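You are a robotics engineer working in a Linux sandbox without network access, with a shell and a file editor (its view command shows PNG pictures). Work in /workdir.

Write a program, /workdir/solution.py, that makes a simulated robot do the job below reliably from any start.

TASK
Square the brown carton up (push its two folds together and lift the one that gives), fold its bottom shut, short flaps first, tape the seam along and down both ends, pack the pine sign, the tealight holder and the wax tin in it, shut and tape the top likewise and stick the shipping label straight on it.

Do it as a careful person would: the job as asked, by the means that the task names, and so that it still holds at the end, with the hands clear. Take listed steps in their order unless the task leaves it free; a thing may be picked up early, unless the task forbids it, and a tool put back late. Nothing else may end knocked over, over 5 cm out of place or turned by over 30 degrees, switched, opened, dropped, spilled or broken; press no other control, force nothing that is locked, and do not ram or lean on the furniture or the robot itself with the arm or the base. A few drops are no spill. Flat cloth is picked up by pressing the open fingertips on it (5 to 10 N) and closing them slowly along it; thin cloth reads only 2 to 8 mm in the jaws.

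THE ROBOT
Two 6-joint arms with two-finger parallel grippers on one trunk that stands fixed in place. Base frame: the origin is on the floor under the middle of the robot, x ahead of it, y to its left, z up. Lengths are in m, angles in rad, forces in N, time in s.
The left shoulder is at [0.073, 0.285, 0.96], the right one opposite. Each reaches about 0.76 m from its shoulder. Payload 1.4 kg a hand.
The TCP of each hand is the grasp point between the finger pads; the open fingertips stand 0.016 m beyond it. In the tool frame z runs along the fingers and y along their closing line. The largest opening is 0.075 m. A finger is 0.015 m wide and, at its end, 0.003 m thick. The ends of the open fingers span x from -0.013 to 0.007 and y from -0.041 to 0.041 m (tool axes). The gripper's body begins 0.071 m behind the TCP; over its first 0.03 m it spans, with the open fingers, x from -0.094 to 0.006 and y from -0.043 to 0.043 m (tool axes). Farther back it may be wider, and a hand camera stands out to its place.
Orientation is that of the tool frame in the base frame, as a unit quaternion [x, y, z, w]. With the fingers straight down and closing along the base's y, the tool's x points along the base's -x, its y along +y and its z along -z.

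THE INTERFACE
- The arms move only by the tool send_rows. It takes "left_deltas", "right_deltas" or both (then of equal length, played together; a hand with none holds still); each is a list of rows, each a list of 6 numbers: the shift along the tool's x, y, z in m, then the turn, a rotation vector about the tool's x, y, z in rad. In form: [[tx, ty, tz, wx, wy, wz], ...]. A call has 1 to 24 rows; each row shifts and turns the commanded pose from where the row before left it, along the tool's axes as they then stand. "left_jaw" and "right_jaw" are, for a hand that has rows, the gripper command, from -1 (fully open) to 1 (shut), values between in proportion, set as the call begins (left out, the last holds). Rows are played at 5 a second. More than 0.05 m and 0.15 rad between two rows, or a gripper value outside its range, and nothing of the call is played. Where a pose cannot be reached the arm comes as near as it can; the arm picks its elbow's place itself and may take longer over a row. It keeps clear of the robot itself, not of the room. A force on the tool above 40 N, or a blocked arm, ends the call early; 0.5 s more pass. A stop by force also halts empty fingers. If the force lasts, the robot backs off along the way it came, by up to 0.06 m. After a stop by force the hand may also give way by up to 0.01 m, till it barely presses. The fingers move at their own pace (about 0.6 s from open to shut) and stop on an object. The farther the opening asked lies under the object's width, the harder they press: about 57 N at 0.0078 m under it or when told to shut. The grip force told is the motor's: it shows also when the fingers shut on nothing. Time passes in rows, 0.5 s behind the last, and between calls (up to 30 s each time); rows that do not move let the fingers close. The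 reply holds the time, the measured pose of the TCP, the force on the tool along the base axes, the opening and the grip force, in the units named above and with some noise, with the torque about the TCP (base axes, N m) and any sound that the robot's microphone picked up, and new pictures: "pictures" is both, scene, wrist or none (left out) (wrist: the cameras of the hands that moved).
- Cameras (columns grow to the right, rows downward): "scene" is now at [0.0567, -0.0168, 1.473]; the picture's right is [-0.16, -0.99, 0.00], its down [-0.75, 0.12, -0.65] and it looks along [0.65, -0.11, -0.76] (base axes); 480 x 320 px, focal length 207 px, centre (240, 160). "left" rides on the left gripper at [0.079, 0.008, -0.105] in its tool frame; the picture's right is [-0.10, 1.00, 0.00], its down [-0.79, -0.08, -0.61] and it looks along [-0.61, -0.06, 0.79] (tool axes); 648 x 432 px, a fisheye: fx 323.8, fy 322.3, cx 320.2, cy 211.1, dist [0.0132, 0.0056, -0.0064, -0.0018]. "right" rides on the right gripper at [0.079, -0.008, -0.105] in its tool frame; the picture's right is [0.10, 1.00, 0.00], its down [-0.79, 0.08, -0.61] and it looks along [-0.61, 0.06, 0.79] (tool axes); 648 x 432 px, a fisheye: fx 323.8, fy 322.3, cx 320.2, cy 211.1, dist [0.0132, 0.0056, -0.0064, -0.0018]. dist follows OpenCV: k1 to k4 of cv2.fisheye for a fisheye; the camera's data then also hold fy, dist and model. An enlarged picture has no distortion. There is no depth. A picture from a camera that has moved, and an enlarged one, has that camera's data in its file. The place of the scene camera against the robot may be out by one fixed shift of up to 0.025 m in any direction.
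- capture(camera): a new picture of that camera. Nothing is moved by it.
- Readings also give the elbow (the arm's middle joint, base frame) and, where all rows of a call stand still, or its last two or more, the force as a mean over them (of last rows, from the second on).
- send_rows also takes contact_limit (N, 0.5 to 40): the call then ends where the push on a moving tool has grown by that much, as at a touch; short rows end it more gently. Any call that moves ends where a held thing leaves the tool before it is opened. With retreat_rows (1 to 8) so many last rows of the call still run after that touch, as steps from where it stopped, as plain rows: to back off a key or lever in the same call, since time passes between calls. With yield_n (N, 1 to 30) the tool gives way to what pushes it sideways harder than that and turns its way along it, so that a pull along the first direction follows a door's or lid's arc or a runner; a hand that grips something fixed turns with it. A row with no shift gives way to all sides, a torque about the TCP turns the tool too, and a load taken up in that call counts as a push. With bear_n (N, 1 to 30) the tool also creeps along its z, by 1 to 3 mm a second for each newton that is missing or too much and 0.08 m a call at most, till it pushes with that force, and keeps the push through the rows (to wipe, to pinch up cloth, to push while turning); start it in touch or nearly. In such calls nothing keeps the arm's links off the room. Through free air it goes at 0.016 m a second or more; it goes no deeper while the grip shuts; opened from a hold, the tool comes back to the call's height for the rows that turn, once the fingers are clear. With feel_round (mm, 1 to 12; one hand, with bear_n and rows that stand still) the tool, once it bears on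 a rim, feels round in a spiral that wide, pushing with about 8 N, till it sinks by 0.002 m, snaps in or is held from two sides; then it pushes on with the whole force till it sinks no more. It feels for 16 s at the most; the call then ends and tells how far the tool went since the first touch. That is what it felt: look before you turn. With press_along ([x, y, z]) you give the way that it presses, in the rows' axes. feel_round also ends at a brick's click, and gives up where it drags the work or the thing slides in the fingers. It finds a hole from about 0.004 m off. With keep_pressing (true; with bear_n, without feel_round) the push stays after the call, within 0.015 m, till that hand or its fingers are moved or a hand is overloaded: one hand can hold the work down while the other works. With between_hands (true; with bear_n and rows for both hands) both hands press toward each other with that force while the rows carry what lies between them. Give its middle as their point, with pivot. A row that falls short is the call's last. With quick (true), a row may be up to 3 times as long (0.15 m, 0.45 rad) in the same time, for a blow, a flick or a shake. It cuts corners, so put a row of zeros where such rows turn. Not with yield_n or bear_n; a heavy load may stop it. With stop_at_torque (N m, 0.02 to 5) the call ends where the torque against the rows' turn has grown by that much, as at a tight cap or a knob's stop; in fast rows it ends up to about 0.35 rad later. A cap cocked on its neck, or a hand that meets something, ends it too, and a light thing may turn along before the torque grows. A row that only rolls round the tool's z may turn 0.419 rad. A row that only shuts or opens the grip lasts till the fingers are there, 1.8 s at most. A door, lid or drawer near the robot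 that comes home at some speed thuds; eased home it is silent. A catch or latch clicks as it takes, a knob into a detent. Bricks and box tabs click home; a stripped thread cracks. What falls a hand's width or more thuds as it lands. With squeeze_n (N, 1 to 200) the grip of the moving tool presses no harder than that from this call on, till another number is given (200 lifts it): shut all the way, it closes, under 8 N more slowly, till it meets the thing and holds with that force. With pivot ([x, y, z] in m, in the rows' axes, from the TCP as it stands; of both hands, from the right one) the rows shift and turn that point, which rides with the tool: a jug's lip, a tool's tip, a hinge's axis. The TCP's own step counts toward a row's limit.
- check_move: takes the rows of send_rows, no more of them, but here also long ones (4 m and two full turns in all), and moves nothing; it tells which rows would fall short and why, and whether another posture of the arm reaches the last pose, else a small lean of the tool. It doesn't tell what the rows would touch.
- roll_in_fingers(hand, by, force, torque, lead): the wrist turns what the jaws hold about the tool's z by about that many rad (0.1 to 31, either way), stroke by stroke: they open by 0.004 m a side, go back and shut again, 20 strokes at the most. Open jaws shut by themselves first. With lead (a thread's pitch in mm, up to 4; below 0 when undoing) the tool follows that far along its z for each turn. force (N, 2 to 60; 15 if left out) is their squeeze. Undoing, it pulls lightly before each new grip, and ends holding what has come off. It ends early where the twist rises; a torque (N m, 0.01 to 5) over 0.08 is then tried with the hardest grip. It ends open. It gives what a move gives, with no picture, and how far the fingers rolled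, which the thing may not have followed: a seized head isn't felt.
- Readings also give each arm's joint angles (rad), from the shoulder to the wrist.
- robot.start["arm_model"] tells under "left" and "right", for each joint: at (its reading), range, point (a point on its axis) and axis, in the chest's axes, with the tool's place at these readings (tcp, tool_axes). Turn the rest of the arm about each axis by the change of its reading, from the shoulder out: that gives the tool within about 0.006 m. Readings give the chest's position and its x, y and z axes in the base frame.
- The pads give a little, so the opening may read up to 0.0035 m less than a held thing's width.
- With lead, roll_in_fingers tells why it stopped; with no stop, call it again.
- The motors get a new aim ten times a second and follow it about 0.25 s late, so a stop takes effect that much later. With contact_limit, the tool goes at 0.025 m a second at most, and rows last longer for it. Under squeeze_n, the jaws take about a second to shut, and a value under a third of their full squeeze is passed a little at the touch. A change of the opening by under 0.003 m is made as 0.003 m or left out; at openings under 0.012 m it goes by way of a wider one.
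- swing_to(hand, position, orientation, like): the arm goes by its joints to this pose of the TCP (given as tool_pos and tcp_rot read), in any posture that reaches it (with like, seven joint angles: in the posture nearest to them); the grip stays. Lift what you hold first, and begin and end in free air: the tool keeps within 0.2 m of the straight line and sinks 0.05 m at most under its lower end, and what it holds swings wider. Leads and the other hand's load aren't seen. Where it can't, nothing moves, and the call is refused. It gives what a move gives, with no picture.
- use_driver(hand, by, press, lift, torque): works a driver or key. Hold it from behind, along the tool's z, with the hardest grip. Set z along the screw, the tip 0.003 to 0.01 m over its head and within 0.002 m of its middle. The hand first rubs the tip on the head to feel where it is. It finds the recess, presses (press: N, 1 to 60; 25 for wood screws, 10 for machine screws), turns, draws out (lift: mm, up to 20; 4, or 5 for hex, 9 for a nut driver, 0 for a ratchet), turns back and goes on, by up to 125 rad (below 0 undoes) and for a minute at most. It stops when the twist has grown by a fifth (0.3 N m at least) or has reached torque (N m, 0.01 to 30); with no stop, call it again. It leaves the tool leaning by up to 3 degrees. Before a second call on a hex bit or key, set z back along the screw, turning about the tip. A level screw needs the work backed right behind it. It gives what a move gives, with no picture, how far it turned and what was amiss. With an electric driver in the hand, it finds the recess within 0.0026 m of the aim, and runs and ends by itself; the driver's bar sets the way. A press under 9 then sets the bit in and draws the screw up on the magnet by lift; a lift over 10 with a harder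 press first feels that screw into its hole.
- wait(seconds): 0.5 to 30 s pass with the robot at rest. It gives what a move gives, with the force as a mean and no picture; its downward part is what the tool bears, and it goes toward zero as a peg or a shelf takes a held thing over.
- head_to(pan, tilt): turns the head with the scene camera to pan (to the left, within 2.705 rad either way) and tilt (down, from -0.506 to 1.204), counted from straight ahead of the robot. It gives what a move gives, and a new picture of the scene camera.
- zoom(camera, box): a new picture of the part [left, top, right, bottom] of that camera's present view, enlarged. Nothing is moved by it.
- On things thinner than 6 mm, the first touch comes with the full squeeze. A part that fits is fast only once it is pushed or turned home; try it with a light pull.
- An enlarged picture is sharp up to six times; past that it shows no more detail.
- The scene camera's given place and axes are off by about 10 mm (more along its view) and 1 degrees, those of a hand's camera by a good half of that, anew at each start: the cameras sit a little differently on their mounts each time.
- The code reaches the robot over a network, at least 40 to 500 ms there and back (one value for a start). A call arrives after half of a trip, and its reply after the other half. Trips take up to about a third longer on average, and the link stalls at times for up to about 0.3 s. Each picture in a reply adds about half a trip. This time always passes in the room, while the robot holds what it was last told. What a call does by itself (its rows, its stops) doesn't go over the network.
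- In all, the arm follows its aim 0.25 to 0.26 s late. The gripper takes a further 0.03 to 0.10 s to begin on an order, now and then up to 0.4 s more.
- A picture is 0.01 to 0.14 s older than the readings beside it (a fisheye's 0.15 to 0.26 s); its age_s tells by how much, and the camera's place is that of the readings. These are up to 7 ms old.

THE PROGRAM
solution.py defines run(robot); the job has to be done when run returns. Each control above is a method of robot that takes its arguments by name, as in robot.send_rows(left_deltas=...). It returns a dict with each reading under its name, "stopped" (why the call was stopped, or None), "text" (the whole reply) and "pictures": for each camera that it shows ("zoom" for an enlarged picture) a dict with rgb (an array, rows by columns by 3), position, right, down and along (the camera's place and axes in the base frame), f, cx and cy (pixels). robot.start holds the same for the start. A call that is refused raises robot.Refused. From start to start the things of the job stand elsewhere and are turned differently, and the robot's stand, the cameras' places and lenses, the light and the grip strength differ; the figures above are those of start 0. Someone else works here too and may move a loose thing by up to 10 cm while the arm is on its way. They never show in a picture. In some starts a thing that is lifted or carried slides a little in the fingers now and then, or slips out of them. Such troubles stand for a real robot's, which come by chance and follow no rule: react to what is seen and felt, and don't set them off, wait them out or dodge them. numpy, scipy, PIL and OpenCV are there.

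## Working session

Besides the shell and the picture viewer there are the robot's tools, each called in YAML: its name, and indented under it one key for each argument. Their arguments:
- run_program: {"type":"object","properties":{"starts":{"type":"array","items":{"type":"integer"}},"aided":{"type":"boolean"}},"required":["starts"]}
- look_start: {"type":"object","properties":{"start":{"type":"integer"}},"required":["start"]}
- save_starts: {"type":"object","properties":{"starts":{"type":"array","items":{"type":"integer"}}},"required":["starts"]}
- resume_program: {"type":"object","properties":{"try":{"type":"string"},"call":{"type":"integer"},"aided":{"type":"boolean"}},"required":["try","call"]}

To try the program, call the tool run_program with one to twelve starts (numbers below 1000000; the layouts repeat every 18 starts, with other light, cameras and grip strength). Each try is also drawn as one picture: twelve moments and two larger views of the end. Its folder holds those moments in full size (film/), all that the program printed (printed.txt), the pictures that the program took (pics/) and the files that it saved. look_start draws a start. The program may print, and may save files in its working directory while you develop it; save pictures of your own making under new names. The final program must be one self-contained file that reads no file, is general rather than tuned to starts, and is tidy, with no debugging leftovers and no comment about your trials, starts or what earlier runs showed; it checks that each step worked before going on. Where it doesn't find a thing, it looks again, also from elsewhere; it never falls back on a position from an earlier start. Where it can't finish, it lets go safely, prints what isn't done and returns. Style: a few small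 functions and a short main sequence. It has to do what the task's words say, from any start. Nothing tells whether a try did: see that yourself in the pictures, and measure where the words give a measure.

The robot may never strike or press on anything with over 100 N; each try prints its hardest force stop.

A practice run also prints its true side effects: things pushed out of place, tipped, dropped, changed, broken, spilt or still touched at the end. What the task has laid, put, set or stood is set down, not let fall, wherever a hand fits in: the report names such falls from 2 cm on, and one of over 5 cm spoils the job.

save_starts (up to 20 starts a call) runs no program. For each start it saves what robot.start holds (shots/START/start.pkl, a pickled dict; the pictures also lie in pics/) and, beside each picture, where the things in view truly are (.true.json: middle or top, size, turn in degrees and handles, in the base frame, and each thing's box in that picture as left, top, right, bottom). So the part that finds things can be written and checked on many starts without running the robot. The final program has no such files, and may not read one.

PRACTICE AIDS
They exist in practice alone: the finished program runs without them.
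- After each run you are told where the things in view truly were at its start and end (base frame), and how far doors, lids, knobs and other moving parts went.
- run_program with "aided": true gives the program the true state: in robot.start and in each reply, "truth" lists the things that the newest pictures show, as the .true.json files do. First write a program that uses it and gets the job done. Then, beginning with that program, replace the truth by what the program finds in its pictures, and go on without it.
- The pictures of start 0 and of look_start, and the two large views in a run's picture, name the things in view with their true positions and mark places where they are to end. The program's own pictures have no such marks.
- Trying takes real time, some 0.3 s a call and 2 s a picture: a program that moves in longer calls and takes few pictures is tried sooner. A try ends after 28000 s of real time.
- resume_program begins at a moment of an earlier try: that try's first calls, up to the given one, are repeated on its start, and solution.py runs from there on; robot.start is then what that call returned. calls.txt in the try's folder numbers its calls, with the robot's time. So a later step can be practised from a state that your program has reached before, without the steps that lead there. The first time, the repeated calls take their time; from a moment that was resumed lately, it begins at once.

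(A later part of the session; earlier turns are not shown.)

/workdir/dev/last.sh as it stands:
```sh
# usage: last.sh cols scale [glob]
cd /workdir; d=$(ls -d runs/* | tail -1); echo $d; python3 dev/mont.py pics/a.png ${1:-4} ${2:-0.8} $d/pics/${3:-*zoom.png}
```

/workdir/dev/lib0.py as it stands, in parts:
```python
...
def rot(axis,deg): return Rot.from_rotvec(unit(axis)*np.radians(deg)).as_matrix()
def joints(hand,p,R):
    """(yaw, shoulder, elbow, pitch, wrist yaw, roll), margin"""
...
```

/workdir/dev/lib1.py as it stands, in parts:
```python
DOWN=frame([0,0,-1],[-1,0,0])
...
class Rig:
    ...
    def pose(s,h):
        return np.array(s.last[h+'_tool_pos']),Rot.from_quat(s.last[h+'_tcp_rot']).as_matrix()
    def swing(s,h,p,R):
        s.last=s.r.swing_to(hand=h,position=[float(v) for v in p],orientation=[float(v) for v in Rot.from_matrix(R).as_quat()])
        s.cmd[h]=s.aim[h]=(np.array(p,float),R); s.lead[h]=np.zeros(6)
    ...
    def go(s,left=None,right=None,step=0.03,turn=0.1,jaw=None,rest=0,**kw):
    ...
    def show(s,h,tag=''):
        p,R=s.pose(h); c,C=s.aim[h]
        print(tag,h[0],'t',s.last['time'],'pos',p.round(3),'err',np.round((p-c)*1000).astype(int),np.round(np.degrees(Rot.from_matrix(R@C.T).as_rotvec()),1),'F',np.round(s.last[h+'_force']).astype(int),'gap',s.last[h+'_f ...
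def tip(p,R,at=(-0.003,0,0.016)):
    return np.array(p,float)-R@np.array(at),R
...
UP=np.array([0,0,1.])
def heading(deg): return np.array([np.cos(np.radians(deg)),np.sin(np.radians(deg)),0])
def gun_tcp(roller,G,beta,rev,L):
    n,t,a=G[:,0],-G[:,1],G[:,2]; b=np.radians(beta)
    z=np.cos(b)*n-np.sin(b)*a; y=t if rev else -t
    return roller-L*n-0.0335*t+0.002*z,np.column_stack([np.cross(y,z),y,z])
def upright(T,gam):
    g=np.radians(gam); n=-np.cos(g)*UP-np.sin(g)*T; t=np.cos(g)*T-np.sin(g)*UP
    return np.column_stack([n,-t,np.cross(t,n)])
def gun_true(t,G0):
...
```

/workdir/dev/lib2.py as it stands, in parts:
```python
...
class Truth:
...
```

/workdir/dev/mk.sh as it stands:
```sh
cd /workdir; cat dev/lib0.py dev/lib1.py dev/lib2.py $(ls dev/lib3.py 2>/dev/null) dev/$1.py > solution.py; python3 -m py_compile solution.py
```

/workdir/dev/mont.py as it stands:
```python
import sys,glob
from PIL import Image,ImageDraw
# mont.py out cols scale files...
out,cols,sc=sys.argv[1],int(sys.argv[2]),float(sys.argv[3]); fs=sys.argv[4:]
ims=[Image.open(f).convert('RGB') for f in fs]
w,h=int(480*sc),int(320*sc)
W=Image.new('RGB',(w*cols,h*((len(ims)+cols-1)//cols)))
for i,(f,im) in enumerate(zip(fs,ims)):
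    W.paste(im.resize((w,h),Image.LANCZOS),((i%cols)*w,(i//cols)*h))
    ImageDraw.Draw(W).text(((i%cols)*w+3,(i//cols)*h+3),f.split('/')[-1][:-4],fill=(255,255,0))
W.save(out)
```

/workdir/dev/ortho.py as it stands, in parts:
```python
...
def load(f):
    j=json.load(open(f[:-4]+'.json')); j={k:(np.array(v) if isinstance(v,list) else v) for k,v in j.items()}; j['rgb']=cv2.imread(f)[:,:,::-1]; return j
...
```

```bash
cd /workdir; cat > dev/e12.py <<'E'
def run(robot):
    g=Rig(robot)
    p,R=gun_tcp(np.zeros(3),np.eye(3),75,True,0.195); grip=[np.array([-0.198,0.043,0.0025]),Rot.from_matrix([[0.9749,0.0444,0.2182],[0.0467,-0.9989,-0.0056],[0.2177,0.0156,-0.9759]]).as_matrix()]
    U=lambda p,T,gam=10: (np.array(p)+upright(T,gam)@grip[0],upright(T,gam)@grip[1])
    g.at['left']=R.T@(-p); g.load['left']=(4.5,R.T@(np.array([-0.125,0.045,0])-p))
    see=Truth(robot)
    T=heading(80)
    g.swing('left',*U([0.43,0.0,0.83],T))
    RR=rot(UP,90)@rot([0,1,0],-35)@DOWN
    g.swing('right',*tip([0.43,-0.19,0.82],RR))
    g.go(right=tip([0.43,-0.18,0.77],RR)); g.go(right=[tip([0.43,-0.18,0.747],RR),(*tip([0.43,-0.18,0.752],RR),-10*UP)],rest=2,step=0.005); g.show('right')
    def look(tag):
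        r=robot.capture(camera='right'); p,R=g.pose('left')
        t=[v for v in r['truth'] if 'tape' in v['name']]
        if not t: t=[v for v in robot.capture(camera='scene')['truth'] if 'tape' in v['name']]
        o,G=gun_true(t[0],R@grip[1].T)
        print(tag,'roller',o.round(3),'axis',G[:,2].round(2),'F',g.last['left_force'],[v['name'] for v in t])
    for P,hd,n in (([0.425,0.075,0.762],3,0.05),([0.55,-0.10,0.765],90,0.07)):
        P=np.array(P); T=heading(hd); print(joints('left',*U(P,T))[1])
        g.go(left=U(P+0.03*UP,T),rest=1)
        g.go(left=[U(P-0.004*UP,T),(*U(P,T),-8*UP)],step=0.005,rest=4); look('down')
        g.go(left=(*U(P+n*T,T),-8*UP),step=0.006,rest=2); look(hd)
        g.go(left=[U(P+n*T,T),U(P+n*T+0.04*UP,T)],step=0.008,rest=2); look('up')
        see.look(None,[0.46,0.0,0.76],50)
    g.go(left=U([0.45,0.15,0.85],T),rest=2)
    see.look(None,[0.46,0.0,0.76],50)
E
sh dev/mk.sh e12
```

```text
(no output)
```

resume_program:
  try: "019_start1"
  call: 22
  aided: true

```text
start 1: the program ran to its end; ended at 68 s after 23 calls; force stops 0; side effects: tape gun is still touched; order carton back is still touched; tape gun does not stay where it was left; picture: runs/031_start1/film.png
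truly, at the start (base frame, m): pine sign middle [0.591, -0.479, 0.764], turned -143.0 degrees; brown carton inside top [0.385, 0.045, 0.818], turned -90.0 degrees; tealight holder middle [0.481, -0.409, 0.775], turned -149.0 degrees; wax tin middle [0.562, -0.354, 0.769], turned -145.0 degrees; shipping label middle [0.505, 0.407, 0.83], turned -90.0 degrees; brown carton left bottom flap middle [0.345, 0.075, 0.748], turned to 0.0 degrees (shut 90.0, open 0.0); brown carton front bottom flap middle [0.341, 0.045, 0.742], turned to 0.0 degrees (shut 90.0, open 0.0); brown carton left wall middle [0.43, 0.075, 0.748], turned to 2.0 degrees (shut 90.0, open 0.0); red tape gun middle [0.434, 0.267, 0.784], turned 0.0 degrees; brown carton left top flap middle [0.515, 0.075, 0.748], turned to 0.0 degrees (shut 90.0, open 0.0); brown carton back bottom flap middle [0.341, -0.105, 0.751], turned to 0.0 degrees (shut 90.0, open 0.0); brown carton front top flap middle [0.519, 0.045, 0.742], turned to 0.0 degrees (shut 90.0, open 0.0); brown carton back wall middle [0.43, -0.105, 0.751], turned to 178.0 degrees (shut 90.0, open 0.0); brown carton right bottom flap middle [0.345, -0.135, 0.744], turned to -0.0 degrees (shut 90.0, open 0.0); black work board middle [0.44, 0.335, 0.747], turned -90.0 degrees; brown carton right wall middle [0.43, -0.135, 0.744], turned to 2.0 degrees (shut 90.0, open 0.0)
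truly, at the end (base frame, m): brown carton middle [0.43, 0.045, 0.745], turned -90.0 degrees; pine sign middle [0.591, -0.479, 0.764], turned -143.0 degrees; brown carton inside top [0.385, 0.042, 0.822], turned -90.0 degrees; tealight holder middle [0.481, -0.409, 0.775], turned -149.0 degrees; shipping label middle [0.505, 0.407, 0.83], turned -90.0 degrees; brown carton right wall middle [0.43, -0.135, 0.742], turned to 2.0 degrees (shut 90.0, open 0.0); red tape gun middle [0.455, 0.117, 1.002], turned -87.0 degrees; brown carton back wall middle [0.43, -0.105, 0.749], turned to 178.0 degrees (shut 90.0, open 0.0); brown carton right bottom flap middle [0.345, -0.135, 0.742], turned to 0.0 degrees (shut 90.0, open 0.0); brown carton right top flap middle [0.515, -0.135, 0.742], turned to 0.0 degrees (shut 90.0, open 0.0); brown carton back bottom flap middle [0.341, -0.105, 0.749], turned to 0.0 degrees (shut 90.0, open 0.0); brown carton back top flap middle [0.519, -0.105, 0.749], turned to 0.4 degrees (shut 90.0, open 0.0); red work board middle [0.551, -0.422, 0.747], turned -145.0 degrees; brown carton front bottom flap middle [0.341, 0.045, 0.745], turned to -0.0 degrees (shut 90.0, open 0.0); brown carton front top flap middle [0.519, 0.045, 0.745], turned to -0.0 degrees (shut 90.0, open 0.0); brown carton left wall middle [0.43, 0.075, 0.753], turned to 2.0 degrees (shut 90.0, open 0.0)
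truly, parts that move: brown carton left bottom flap turns from 90 (shut) to 0 (open) degrees: 0 at the start, 0 to 0.4 on the way, 0.4 at the end; brown carton front bottom flap turns from 90 (shut) to 0 (open) degrees: 0 at the start, 0 to 0 on the way, -0 at the end; brown carton left wall turns from 90 (shut) to 0 (open) degrees: 2 at the start, 2 to 2 on the way, 2 at the end; brown carton left top flap turns from 90 (shut) to 0 (open) degrees: 0 at the start, 0 to 0 on the way, 0 at the end; brown carton back bottom flap turns from 90 (shut) to 0 (open) degrees: 0 at the start, 0 to 0 on the way, 0 at the end; brown carton front top flap turns from 90 (shut) to 0 (open) degrees: 0 at the start, 0 to 0 on the way, -0 at the end; brown carton back wall turns from 90 (shut) to 0 (open) degrees: 178 at the start, 178 to 178 on the way, 178 at the end; brown carton right bottom flap turns from 90 (shut) to 0 (open) degrees: -0 at the start, -0 to -0 on the way, 0 at the end
 r t 38.3 pos [ 0.428 -0.197  0.764] err [-2 -5  0] [-1.5  0.4 -0.4] F [ 0 -1  7] gap 0.0748
0.26544824279420887
down roller [0.404 0.08  0.767] axis [-0.08  1.   -0.  ] F [-2.6, -1.1, -0.5] ['red tape gun']
3 roller [0.434 0.078 0.767] axis [-0.09  1.    0.  ] F [-10.7, -3.5, 1.5] ['red tape gun']
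up roller [0.454 0.076 0.8  ] axis [-0.06  1.   -0.02] F [-0.6, -1.5, -9.3] ['red tape gun']
0.7295127881420679
down roller [ 0.548 -0.094  0.763] axis [-1.    0.02  0.01] F [-3.2, 4.5, 1.0] ['red tape gun']
90 roller [ 0.555 -0.048  0.764] axis [-1.    0.02 -0.01] F [4.7, -7.0, 2.3] ['red tape gun']
up roller [ 0.548 -0.036  0.787] axis [-1.   -0.02  0.02] F [-0.4, -0.5, -10.2] ['red tape gun']
```

```bash
cd /workdir; sh dev/last.sh 4 0.7 '*[tm].png'
```

```text
runs/031_start1
```

View /workdir/pics/a.png

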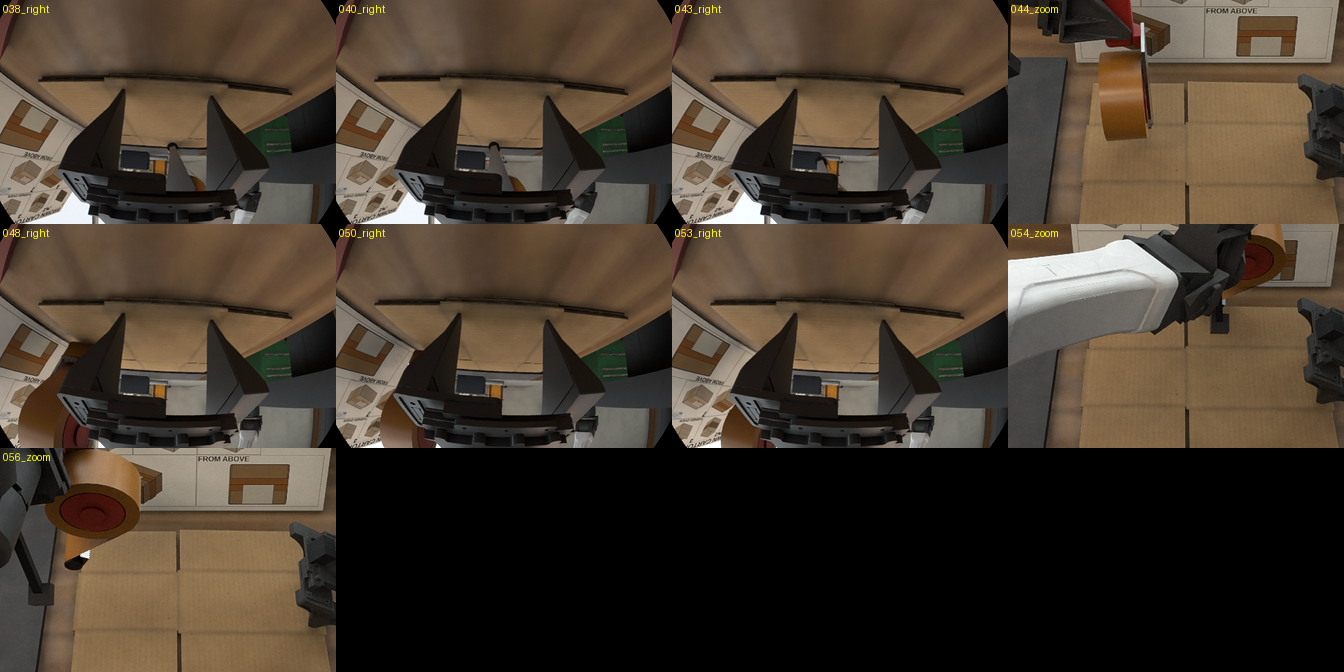

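```bash
cd /workdir && ls && ls dev && cat dev/lib0.py dev/lib1.py dev/lib2.py
```

```text
__pycache__
dev
pics
runs
shots
solution.py
start0
tab.py
e1.py
e10.py
e11.py
e12.py
e13.py
e14.py
e15.py
e2.py
e3.py
e4.py
e5.py
e6.py
e7.py
e8.py
e9.py
fitj.py
kin.py
last.sh
lay.py
lib0.py
lib1.py
lib2.py
mk.sh
mont.py
ortho.py
p.sh
s1.py
import numpy as np
from scipy.spatial.transform import Rotation as Rot
np.set_printoptions(precision=4,suppress=True,linewidth=160)
SIDE={'left':1.0,'right':-1.0}
def unit(v):
    v=np.asarray(v,float); return v/np.linalg.norm(v)
def frame(z,x):
    z=unit(z); x=np.asarray(x,float); x=unit(x-z*(x@z))
    return np.column_stack([x,np.cross(z,x),z])
def rot(axis,deg): return Rot.from_rotvec(unit(axis)*np.radians(deg)).as_matrix()
def joints(hand,p,R):
    """(yaw, shoulder, elbow, pitch, wrist yaw, roll), margin"""
    w=p-0.1662*R[:,2]-0.044*R[:,0]-np.array([0.06,0.3*SIDE[hand],0.96])
    yaw=np.arctan2(w[1],w[0]); Rz=rot([0,0,1],np.degrees(yaw)); Rl=Rz.T@R
    z=Rl[:,2]; side=np.arcsin(np.clip(z[1],-1,1)); pitch=np.arctan2(-z[2],z[0])
    r=np.hypot(w[0],w[1])-0.02-0.074*np.cos(pitch); h=w[2]+0.074*np.sin(pitch)
    a,b=0.264,np.hypot(0.245,0.06); d=np.hypot(r,h)
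    c=(a*a+d*d-b*b)/(2*a*d); up=np.arctan2(h,r)+np.arccos(np.clip(c,-1,1))
    fore=np.arctan2(h-a*np.sin(up),r-a*np.cos(up))-np.arctan2(0.06,0.245)
    q2=np.pi/2-up; q3=-fore-q2+np.pi/2; q4=pitch+fore
    x0=np.array([-np.sin(pitch),0,-np.cos(pitch)]); y0=np.cross(z,x0)
    roll=np.arctan2(Rl[:,0]@y0,Rl[:,0]@x0)
    q=np.array([yaw,q2,q3,q4,side,roll])
    m=min((a+b-d)*10,2.5-abs(yaw),q2+1.536,2.059-q2,q3-0.035,3.054-q3,1.536-abs(q4),1.536-abs(side),2.059-abs(roll))
    return q,m
DOWN=frame([0,0,-1],[-1,0,0])
def tool_pose(hand,q):
    yaw,q2,q3,q4,side,roll=q
    fore=np.pi/2-q2-q3; pitch=q4-fore
    r=0.02+0.264*np.sin(q2)+0.245*np.cos(fore)-0.06*np.sin(fore)+0.074*np.cos(pitch)
    h=0.264*np.cos(q2)+0.245*np.sin(fore)+0.06*np.cos(fore)-0.074*np.sin(pitch)
    z=np.array([np.cos(pitch)*np.cos(side),np.sin(side),-np.sin(pitch)*np.cos(side)])
    x0=np.array([-np.sin(pitch),0,-np.cos(pitch)]); x=x0*np.cos(roll)+np.cross(z,x0)*np.sin(roll)
    Rz=rot([0,0,1],np.degrees(yaw)); R=Rz@frame(z,x)
    return np.array([0.06,0.3*SIDE[hand],0.96])+Rz@[r,0,h]+R@[0.044,0,0.1662],R
DRAG=np.array([0.005,0.016,0.019,0.02,0.018,0.013])
STIFF=np.array([80,80,80,10,10,10.])
def jacobian(h,q,at=(0,0,0)):
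    p,R=tool_pose(h,q); J=np.zeros((3,6))
    for i in range(6):
        p1,R1=tool_pose(h,q+1e-4*np.eye(6)[i]); J[:,i]=(p1+R1@at-p-R@at)/1e-4
    return J
class Rig:
    def __init__(s,robot):
        s.r=robot; s.last=robot.start; s.cmd={h:s.pose(h) for h in SIDE}; s.aim=dict(s.cmd); s.lead={h:np.zeros(6) for h in SIDE}
        s.log=[]; s.load={h:None for h in SIDE}; s.push={h:np.zeros(3) for h in SIDE}; s.at={h:np.array([-0.003,0,0.014]) for h in SIDE}
    def pose(s,h):
        return np.array(s.last[h+'_tool_pos']),Rot.from_quat(s.last[h+'_tcp_rot']).as_matrix()
    def swing(s,h,p,R):
        s.last=s.r.swing_to(hand=h,position=[float(v) for v in p],orientation=[float(v) for v in Rot.from_matrix(R).as_quat()])
        s.cmd[h]=s.aim[h]=(np.array(p,float),R); s.lead[h]=np.zeros(6)
    def rows(s,h,way,n):
        out=[]; p,R=s.aim[h]; cp,cR=s.cmd[h]; q=joints(h,p,R)[0]; lead=s.lead[h]; F=s.push[h]
        for (p1,R1,*F1),k in zip(way,n):
            w=Rot.from_matrix(R.T@R1).as_rotvec(); p0,R0,F0=p,R,F; F1=np.array(F1[0],float) if F1 else np.zeros(3)
            for i in range(1,k+1):
                p=p0+(p1-p0)*i/k; R=R0@Rot.from_rotvec(w*i/k).as_matrix()
                qn,m=joints(h,p,R)
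                if m<0: print('OUT OF REACH',h,p,qn,m)
                lead=np.clip(lead+8*(qn-q),-DRAG,DRAG); q=qn
                F=F0+(F1-F0)*i/k
                pn,Rn=tool_pose(h,q+lead+(jacobian(h,q,s.at[h]).T@F/STIFF if F.any() else 0)+(jacobian(h,q,s.load[h][1])[2]*s.load[h][0]/STIFF if s.load[h] else 0))
                d=cR.T@(pn-cp); t=Rot.from_matrix(cR.T@Rn).as_rotvec()
                f=min(1,0.049/max(np.linalg.norm(d),1e-9),0.148/max(np.linalg.norm(t),1e-9))
                cp,cR=cp+cR@d*f,cR@Rot.from_rotvec(t*f).as_matrix()
                out.append(([*(d*f),*(t*f)],(cp,cR),(p,R),lead,F))
        return out
    def go(s,left=None,right=None,step=0.03,turn=0.1,jaw=None,rest=0,**kw):
        ways={h:(w if isinstance(w,list) else [w]) for h,w in(('left',left),('right',right)) if w is not None}
        n=[]
        for i in range(len(next(iter(ways.values())))):
            k=1
            for h,w in ways.items():
                a=w[i-1] if i else s.aim[h]
                k=max(k,np.linalg.norm(np.array(w[i][0])-a[0])/step,Rot.from_matrix(a[1].T@w[i][1]).magnitude()/turn,np.linalg.norm((np.array(w[i][2]) if len(w[i])>2 else 0)-(s.push[h] if not i else np.array(a[2]) if len(a)>2 else np.zeros(3)))/2.5)
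            n.append(int(np.ceil(k-1e-6)))
        rows={h:s.rows(h,[(np.array(p,float),*R) for p,*R in w],n) for h,w in ways.items()}
        for h in rows: rows[h]+=[([0]*6,*rows[h][-1][1:])]*rest
        N=sum(n)+rest; pics=kw.pop('pictures',None)
        for i in range(0,N,24):
            a={h+'_deltas':[[float(v) for v in r[0]] for r in rows[h][i:i+24]] for h in rows}
            if jaw is not None: a.update({h+'_jaw':(jaw[h] if isinstance(jaw,dict) else jaw) for h in rows if not isinstance(jaw,dict) or h in jaw})
            if pics and i+24>=N: a['pictures']=pics
            s.last=s.r.send_rows(**a,**kw)
            for h in rows: _,s.cmd[h],s.aim[h],s.lead[h],s.push[h]=rows[h][i:i+24][-1]
            s.log.append({h:(s.cmd[h],s.aim[h],s.pose(h),s.last[h+'_force'],s.last[h+'_ft_torque']) for h in SIDE})
            extra=[l for l in s.last['text'].split('\n') if not l.startswith(('time','left_','right_','chest','head','left joints','right joints','stops so far','stopped in'))]
            if extra: print('TEXT',extra)
            if s.last['stopped']:
                print('STOP',s.last['stopped'][:90])
                for h in rows: s.cmd[h]=s.aim[h]=s.pose(h); s.lead[h]=np.zeros(6); s.push[h]=np.zeros(3)
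                break
        return s.last
    def end(s,h):
        p,R=s.pose(h); return p+R@[-0.003,0,0.016]
    def show(s,h,tag=''):
        p,R=s.pose(h); c,C=s.aim[h]
        print(tag,h[0],'t',s.last['time'],'pos',p.round(3),'err',np.round((p-c)*1000).astype(int),np.round(np.degrees(Rot.from_matrix(R@C.T).as_rotvec()),1),'F',np.round(s.last[h+'_force']).astype(int),'gap',s.last[h+'_finger_gap'])
def tip(p,R,at=(-0.003,0,0.016)):
    return np.array(p,float)-R@np.array(at),R
def project(pic,P):
    d=np.asarray(P,float)-pic['position']; x,y,z=d@pic['right'],d@pic['down'],d@pic['along']
    if pic.get('model')=='fisheye':
        r=np.hypot(x,y); t=np.arctan2(r,z); k=pic['dist']
        g=t*(1+k[0]*t**2+k[1]*t**4+k[2]*t**6+k[3]*t**8)/np.maximum(r,1e-9)
        return np.stack([pic['cx']+pic['f']*g*x,pic['cy']+pic['fy']*g*y],-1)
    return np.stack([pic['cx']+pic['f']*x/z,pic['cy']+pic.get('fy',pic['f'])*y/z],-1)
def zoom(robot,cam,pic,pt,half):
    u,v=project(pic,pt); H,W=pic['rgb'].shape[:2]
    u=np.clip(u,half*1.5,W-half*1.5); v=np.clip(v,half,H-half)
    return robot.zoom(camera=cam,box=[int(u-half*1.5),int(v-half),int(u+half*1.5),int(v+half)])
def tell(r,tag=''):
    out=[]
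    for t in r.get('truth',[]):
        n=t['name']
        if n.startswith('brown carton') and 'now' in t: out.append('%s=%.1f'%(''.join(w[0] for w in n.split()[2:]),t['now']))
        if n=='brown carton inside': out.insert(0,'in%s y%d'%(t['top'],t['yaw']))
    print('   TRUE',tag,' '.join(sorted(o for o in out if not o.endswith(('=0.0','=-0.0','=0.1','=0.2','=-0.1')))))
CAMK={'left':np.column_stack([[-0.10,1,0],[-0.79,-0.08,-0.61],[-0.61,-0.06,0.79]]),'right':np.column_stack([[0.10,1,0],[-0.79,0.08,-0.61],[-0.61,0.06,0.79]])}
def look_pose(h,eye,target,xhint):
    al=unit(np.array(target)-eye); x=np.array(xhint,float); dn=unit(-(x-al*(x@al)))
    C=np.column_stack([np.cross(dn,al),dn,al]); u,_,v=np.linalg.svd(CAMK[h]); R=C@(u@v).T
    return np.array(eye)-R@[0.079,0.008*SIDE[h],-0.105],R

UP=np.array([0,0,1.])
def heading(deg): return np.array([np.cos(np.radians(deg)),np.sin(np.radians(deg)),0])
def gun_tcp(roller,G,beta,rev,L):
    n,t,a=G[:,0],-G[:,1],G[:,2]; b=np.radians(beta)
    z=np.cos(b)*n-np.sin(b)*a; y=t if rev else -t
    return roller-L*n-0.0335*t+0.002*z,np.column_stack([np.cross(y,z),y,z])
def upright(T,gam):
    g=np.radians(gam); n=-np.cos(g)*UP-np.sin(g)*T; t=np.cos(g)*T-np.sin(g)*UP
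    return np.column_stack([n,-t,np.cross(t,n)])
def gun_true(t,G0):
    from scipy.optimize import least_squares
    c=np.array(t['centre']); d=np.array(t['handles'][0])-c
    def f(w):
        G=Rot.from_rotvec(w).as_matrix()@G0; n=G[:,0]
        return [*((G@[-0.0935,-0.017,0]-d)/0.0005),(np.degrees(np.arccos(G[2,2]))-t['tilt'])/0.3,*(0.02*w),((np.degrees(np.arctan2(n[1],n[0]))-t['yaw']+180)%360-180)/0.5]
    G=Rot.from_rotvec(least_squares(f,np.zeros(3)).x).as_matrix()@G0
    return c+G@[0.1415,-0.0505,0],G
TABLE=0.740
class Truth:
    def __init__(s,robot,pan=0.0,tilt=1.0):
        s.r=robot; s.pic=robot.head_to(pan=pan,tilt=tilt)['pictures']['scene']
    def look(s,tag=None,pt=(0.41,0.0,0.84),half=85):
        r=zoom(s.r,'scene',s.pic,pt,half); s.th={t['name']:t for t in r['truth']}
        if tag is not None: tell(r,tag)
        return s.th
    def lying(s,tag=None):
        th=s.look(tag); t=th['brown carton inside']; Y=rot(UP,t['yaw']+90)
        a=[th[n]['now'] for n in ('brown carton left wall','brown carton right wall') if n in th]
        return np.array([*t['top'][:2],TABLE])+Y[:,0]*0.045,Y,(a[0] if a else 180-th['brown carton back wall']['now'])
def fold_at(c,Y,a,r=0.15,o=0.0):
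    a=np.radians(a); s=Y[:,1]
    return c-0.105*s+r*(-np.cos(a)*s+np.sin(a)*UP)+o*(-np.sin(a)*s-np.cos(a)*UP)+0.0035*UP
def ease(g,see):
    c,Y,a=see.lying('start'); f,s=Y[:,0],Y[:,1]
    RL=Y@rot([1,0,0],-5)@rot([0,1,0],-14)@rot(UP,-90)@DOWN; RR=Y@rot([1,0,0],30)@DOWN
    E=c+0.035*s-0.1255*f; C=c-0.255*s-0.035*f
    L=lambda d,z=0: tip(E+d*f+z*UP,RL)
    Q=lambda d,z=0: tip(C-d*s+z*UP,RR)
    g.swing('left',*L(-0.015,0.08)); g.swing('right',*Q(0.012,0.1))
    g.go(left=L(-0.012,0.02),right=Q(0.012,0.02),jaw=1,rest=2)
    g.go(left=L(-0.012,-0.005),right=Q(0.012,-0.005),step=0.004,rest=1); g.show('left'); g.show('right')
    E[2]=g.end('left')[2]; C[2]=g.end('right')[2]
    g.go(left=[L(-0.012,0.007),L(0.008,0.007),L(0.008,0.007)],step=0.004,rest=1); g.show('left')
    g.go(left=[L(0.008,-0.002),(*L(0.008,0.0035),-15*UP)],step=0.003,rest=2); g.show('left')
    c,_,_=see.lying('pinned'); E=g.end('left'); c=c-0.035*f
    def pair(a,P,N=15):
        q=fold_at(c,Y,a,0.15,0.006); u=unit(E-q)
        return dict(left=(*L(0),-N*UP-0.5*P*(u-u[2]*UP)),right=(*tip(q,RR),P*u))
    g.go(right=Q(-0.004,-0.002),step=0.004)
    for a,P in ((4,4),(12,9),(22,10),(32,10)):
        g.go(**pair(a,P),step=0.006,rest=2); see.lying(a); g.show('left'); g.show('right')
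    g.r.wait(seconds=5); see.lying('held')
    for a,P in ((22,5),(10,2)): g.go(**pair(a,P),step=0.008)
    g.go(left=[L(0),L(-0.02,0.06)],right=[Q(0.012,0.02),Q(0.012,0.04)],step=0.015,rest=1); see.lying('let go')
def square(g,see,shift):
    c,Y,a=see.lying(); f,s=Y[:,0],Y[:,1]
    RR=Y@rot([1,0,0],30)@DOWN
    L=lambda c,lean,d=0.003,z=0: tip(c+(0.105+d)*s+z*UP,Y@rot([1,0,0],-lean)@DOWN)
    Q=lambda c,a,r=0.15,o=0.006: tip(fold_at(c,Y,a,r,o),RR)
    C=c-0.255*s
    g.go(left=[L(c,0,0.015,0.06),L(c,0,0.015,0.02)],right=[tip(C-0.012*s+0.04*UP,RR),tip(C-0.012*s+0.02*UP,RR)],step=0.015,rest=1)
    g.go(left=[L(c,0,0.015,-0.004),L(c,0,-0.002,-0.004)],right=[tip(C-0.012*s+0.006*UP,RR),Q(c,a,0.145)],step=0.004,rest=1); see.lying('touch')
    for a,F,k,lean in ((15,10,0,0),(30,10,0.15,0),(50,6,0.45,3),(70,4,0.8,20),(90,2,1,38)):
        c1=c-k*shift*s
        g.go(left=(*L(c1,lean,z=-0.004),-F*s),right=(*Q(c1,a,0.15 if a<60 else 0.14),F*s),step=0.008,rest=2); a1=see.lying(a)[2]; g.show('left'); g.show('right')
        if a>20 and a1<10: return
    for top in (90,105,120):
        g.go(left=(*L(c1,top-62,z=-0.004),-s),right=(*Q(c1,top,0.14),s),step=0.008,rest=3); see.lying(top)
        g.go(right=Q(c1,top-40,0.14),step=0.01,rest=3); see.lying('back')
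    g.r.wait(seconds=10); see.lying('later')
    g.go(left=L(c1,45,0.04,0.05),right=Q(c1,80,0.14,0.04)); see.lying('clear')
```

```bash
cd /workdir && cat dev/e14.py; echo ------; cat dev/e15.py; echo -----; cat dev/e13.py; echo ----; cat dev/e10.py; echo ----; cat dev/e12.py; cat dev/mk.sh dev/p.sh dev/last.sh
```

```text
def run(robot):
    g=Rig(robot); see=Truth(robot)
    for h in SIDE: g.swing(h,*g.pose(h))
    shift=0.14
    c,Y,a0=see.lying(); f,s=Y[:,0],Y[:,1]
    bite=0.15*np.sin(np.radians(a0))
    L=lambda c,lean,d=0.003,z=0: tip(c+(0.105+d)*s+z*UP,Y@rot([1,0,0],-lean)@DOWN)
    Q=lambda c,a,d=0,z=0: tip(fold_at(c,Y,a)-(0.009+d)*s+(z-bite)*UP,Y@rot([1,0,0],np.interp(a,[10,70],[10,0]))@DOWN)
    g.go(left=[L(c,0,0.015,0.06),L(c,0,0.015,0.02)],right=[Q(c,a0,0.012,0.04),Q(c,a0,0.012,0.02)],step=0.015,rest=1)
    g.go(left=[L(c,0,0.015,-0.003),L(c,0,-0.002,-0.002)],right=[Q(c,a0,0.012),Q(c,a0,-0.005)],step=0.004,rest=1); see.lying('touch')
    def both(a,F,lean,k=1,z=0.008):
        c1=c-k*shift*s; u=unit(fold_at(c,Y,a)-c-0.105*s)
        return dict(left=(*L(c1,lean,z=z,d=0.003-z/np.tan(np.radians(a))),F*(u-u[2]*UP)),right=(*Q(c1,a),-F*u))
    for a,F,lean,k,z in ((10,9,0,0,-0.002),(30,8,0,0,-0.002),(45,7,0,0,-0.002),(60,6,3,0,-0.002),(62,5,5,0.1,0.008),(65,5,10,0.7,0.008),(78,4,25,1,0.008),(90,4,35,1,0.008)):
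        g.go(**both(a,F,lean,k,z),step=0.008,rest=1); a1=see.lying(a)[2]
        if a1<a-20: g.show('left'); g.show('right'); return
    for top in (90,110,125):
        for a in range(90,top+1,10): g.go(**both(a,4,min(55,top-58)),step=0.008)
        g.go(**both(top,4,min(55,top-58)),rest=3); a1=see.lying(top)[2]; g.show('left'); g.show('right')
        if a1<top-30: return
        g.r.wait(seconds=10); see.lying('held')
        for a in range(top-15,20,-15):
            g.go(**both(a,0,45),step=0.01,rest=1); a1=see.lying(a)[2]
            if a1>a+8: break
        g.r.wait(seconds=10); see.lying('later')
        for a in range(a,90,15): g.go(**both(a,4,40),step=0.01)
------
def run(robot):
    g=Rig(robot); see=Truth(robot)
    c=np.array([0.432,-0.09,TABLE]); Y=rot(UP,-1); f,s=Y[:,0],Y[:,1]; bite=0.019
    L=lambda c,lean,d=0.003,z=0: tip(c+(0.105+d)*s+z*UP,Y@rot([1,0,0],-lean)@DOWN)
    Q=lambda c,a,d=0,z=0: tip(fold_at(c,Y,a)-(0.009+d)*s+(z-bite)*UP,Y@DOWN)
    def both(a,F,lean,z=0.008):
        u=unit(fold_at(c,Y,a)-c-0.105*s)
        return dict(left=(*L(c,lean,z=z,d=0.003-z/np.tan(np.radians(a))),F*(u-u[2]*UP)),right=(*Q(c,a),-F*u))
    for h in SIDE: g.swing(h,*g.pose(h))
    see.lying('resumed')
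    for hold in (30,30,60):
        g.go(**both(90,3,42),step=0.01)
        g.go(**both(100,3,42),step=0.01,rest=2); see.lying('in')
        for k in range(hold//30): g.r.wait(seconds=30)
        see.lying('held')
        for a in range(85,20,-15):
            g.go(**both(a,0,42),step=0.01,rest=1); a1=see.lying(a)[2]
            if a1>a+8: break
        for a in range(a,90,15): g.go(**both(a,3,40),step=0.01)
-----
def run(robot):
    g=Rig(robot); see=Truth(robot)
    g.swing('right',*tip([0.40,-0.22,0.88],DOWN))
    ease(g,see); square(g,see,0.14)
----
UP=np.array([0,0,1.])
def heading(deg): return np.array([np.cos(np.radians(deg)),np.sin(np.radians(deg)),0])
def gun_tcp(roller,G,beta,rev,L):
    n,t,a=G[:,0],-G[:,1],G[:,2]; b=np.radians(beta)
    z=np.cos(b)*n-np.sin(b)*a; y=t if rev else -t
    return roller-L*n-0.0335*t+0.002*z,np.column_stack([np.cross(y,z),y,z])
def upright(T,gam):
    g=np.radians(gam); n=-np.cos(g)*UP-np.sin(g)*T; t=np.cos(g)*T-np.sin(g)*UP
    return np.column_stack([n,-t,np.cross(t,n)])
def run(robot):
    g=Rig(robot)
    pic=robot.head_to(pan=0.2,tilt=1.0)['pictures']['scene']
    def look(pt=[0.42,0.2,0.82],half=80):
        r=zoom(robot,'scene',pic,pt,half)
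        th={t['name']:t for t in r['truth']}
        print('  ',{k:{a:b for a,b in v.items() if a in('centre','yaw','tilt','foot_top_z','size')} for k,v in th.items() if 'tape' in k})
        return th
    def gun():
        t=look()['red tape gun']; G=rot(UP,t['yaw']); return np.array(t['centre'])+G@[0.1415,-0.0505,0],G
    g.swing('left',[0.33,0.36,0.97],DOWN)
    o,G=gun()
    nat=lambda o,G,h=0: gun_tcp(o+h*UP,G,75,False,0.215)
    rev=lambda o,G,h=0: gun_tcp(o+h*UP,G,75,True,0.195)
    g.go(left=[nat(o,G,0.08),nat(o,G)],jaw=-0.5,rest=2); g.show('left')
    g.go(left=nat(o,G),jaw=1,rest=5); g.show('left'); look()
    g.go(left=nat(o,G,0.035),step=0.01,rest=3); g.show('left'); look()
    roll=o+G@[-0.1105,0.058,0]; G2=rot(UP,-78); o2=roll+[-0.095,0.0,0]-G2@[-0.1105,0.058,0]
    G1=rot(UP,-20); o1=roll+[-0.08,-0.02,0]-G1@[-0.1105,0.058,0]
    g.go(left=[nat(o1,G1,0.035),nat(o2,G2,0.035)],step=0.02,rest=2); g.show('left'); look()
    g.go(left=nat(o2,G2,-0.003),step=0.006,rest=2); g.show('left')
    g.go(left=nat(o2,G2),jaw=-0.5,rest=4); g.go(left=nat(o2,G2,0.1)); o,G=gun()
    g.swing('left',*rev(o,G,0.1))
    g.go(left=rev(o,G),step=0.015,rest=2); g.show('left')
    g.go(left=rev(o,G),jaw=1,rest=5); g.show('left'); look()
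    g.go(left=rev(o,G,0.15),step=0.02,rest=3); g.show('left'); look()
    T=heading(75)
    U=lambda p,gam=10: gun_tcp(np.array(p),upright(T,gam),75,True,0.195)
    print(joints('left',*g.aim['left']),joints('left',*U([0.42,-0.1,0.85])))
    g.swing('left',*U([0.42,-0.05,0.85])); g.go(left=U([0.42,-0.05,0.85]),rest=3); g.show('left'); look([0.4,0,0.9],110)
----
def run(robot):
    g=Rig(robot)
    p,R=gun_tcp(np.zeros(3),np.eye(3),75,True,0.195); grip=[np.array([-0.198,0.043,0.0025]),Rot.from_matrix([[0.9749,0.0444,0.2182],[0.0467,-0.9989,-0.0056],[0.2177,0.0156,-0.9759]]).as_matrix()]
    U=lambda p,T,gam=10: (np.array(p)+upright(T,gam)@grip[0],upright(T,gam)@grip[1])
    g.at['left']=R.T@(-p); g.load['left']=(4.5,R.T@(np.array([-0.125,0.045,0])-p))
    see=Truth(robot)
    T=heading(80)
    g.swing('left',*U([0.43,0.0,0.83],T))
    RR=rot(UP,90)@rot([0,1,0],-35)@DOWN
    g.swing('right',*tip([0.43,-0.19,0.82],RR))
    g.go(right=tip([0.43,-0.18,0.77],RR)); g.go(right=[tip([0.43,-0.18,0.747],RR),(*tip([0.43,-0.18,0.752],RR),-10*UP)],rest=2,step=0.005); g.show('right')
    def look(tag):
        r=robot.capture(camera='right'); p,R=g.pose('left')
        t=[v for v in r['truth'] if 'tape' in v['name']]
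        if not t: t=[v for v in robot.capture(camera='scene')['truth'] if 'tape' in v['name']]
        o,G=gun_true(t[0],R@grip[1].T)
        print(tag,'roller',o.round(3),'axis',G[:,2].round(2),'F',g.last['left_force'],[v['name'] for v in t])
    for P,hd,n in (([0.425,0.075,0.762],3,0.05),([0.55,-0.10,0.765],90,0.07)):
        P=np.array(P); T=heading(hd); print(joints('left',*U(P,T))[1])
        g.go(left=U(P+0.03*UP,T),rest=1)
        g.go(left=[U(P-0.004*UP,T),(*U(P,T),-8*UP)],step=0.005,rest=4); look('down')
        g.go(left=(*U(P+n*T,T),-8*UP),step=0.006,rest=2); look(hd)
        g.go(left=[U(P+n*T,T),U(P+n*T+0.04*UP,T)],step=0.008,rest=2); look('up')
        see.look(None,[0.46,0.0,0.76],50)
    g.go(left=U([0.45,0.15,0.85],T),rest=2)
    see.look(None,[0.46,0.0,0.76],50)
cd /workdir; cat dev/lib0.py dev/lib1.py dev/lib2.py $(ls dev/lib3.py 2>/dev/null) dev/$1.py > solution.py; python3 -m py_compile solution.py
cd /workdir; cat $(ls -d runs/* | tail -1)/printed.txt | cut -c1-${1:-220}
# usage: last.sh cols scale [glob]
cd /workdir; d=$(ls -d runs/* | tail -1); echo $d; python3 dev/mont.py pics/a.png ${1:-4} ${2:-0.8} $d/pics/${3:-*zoom.png}
```

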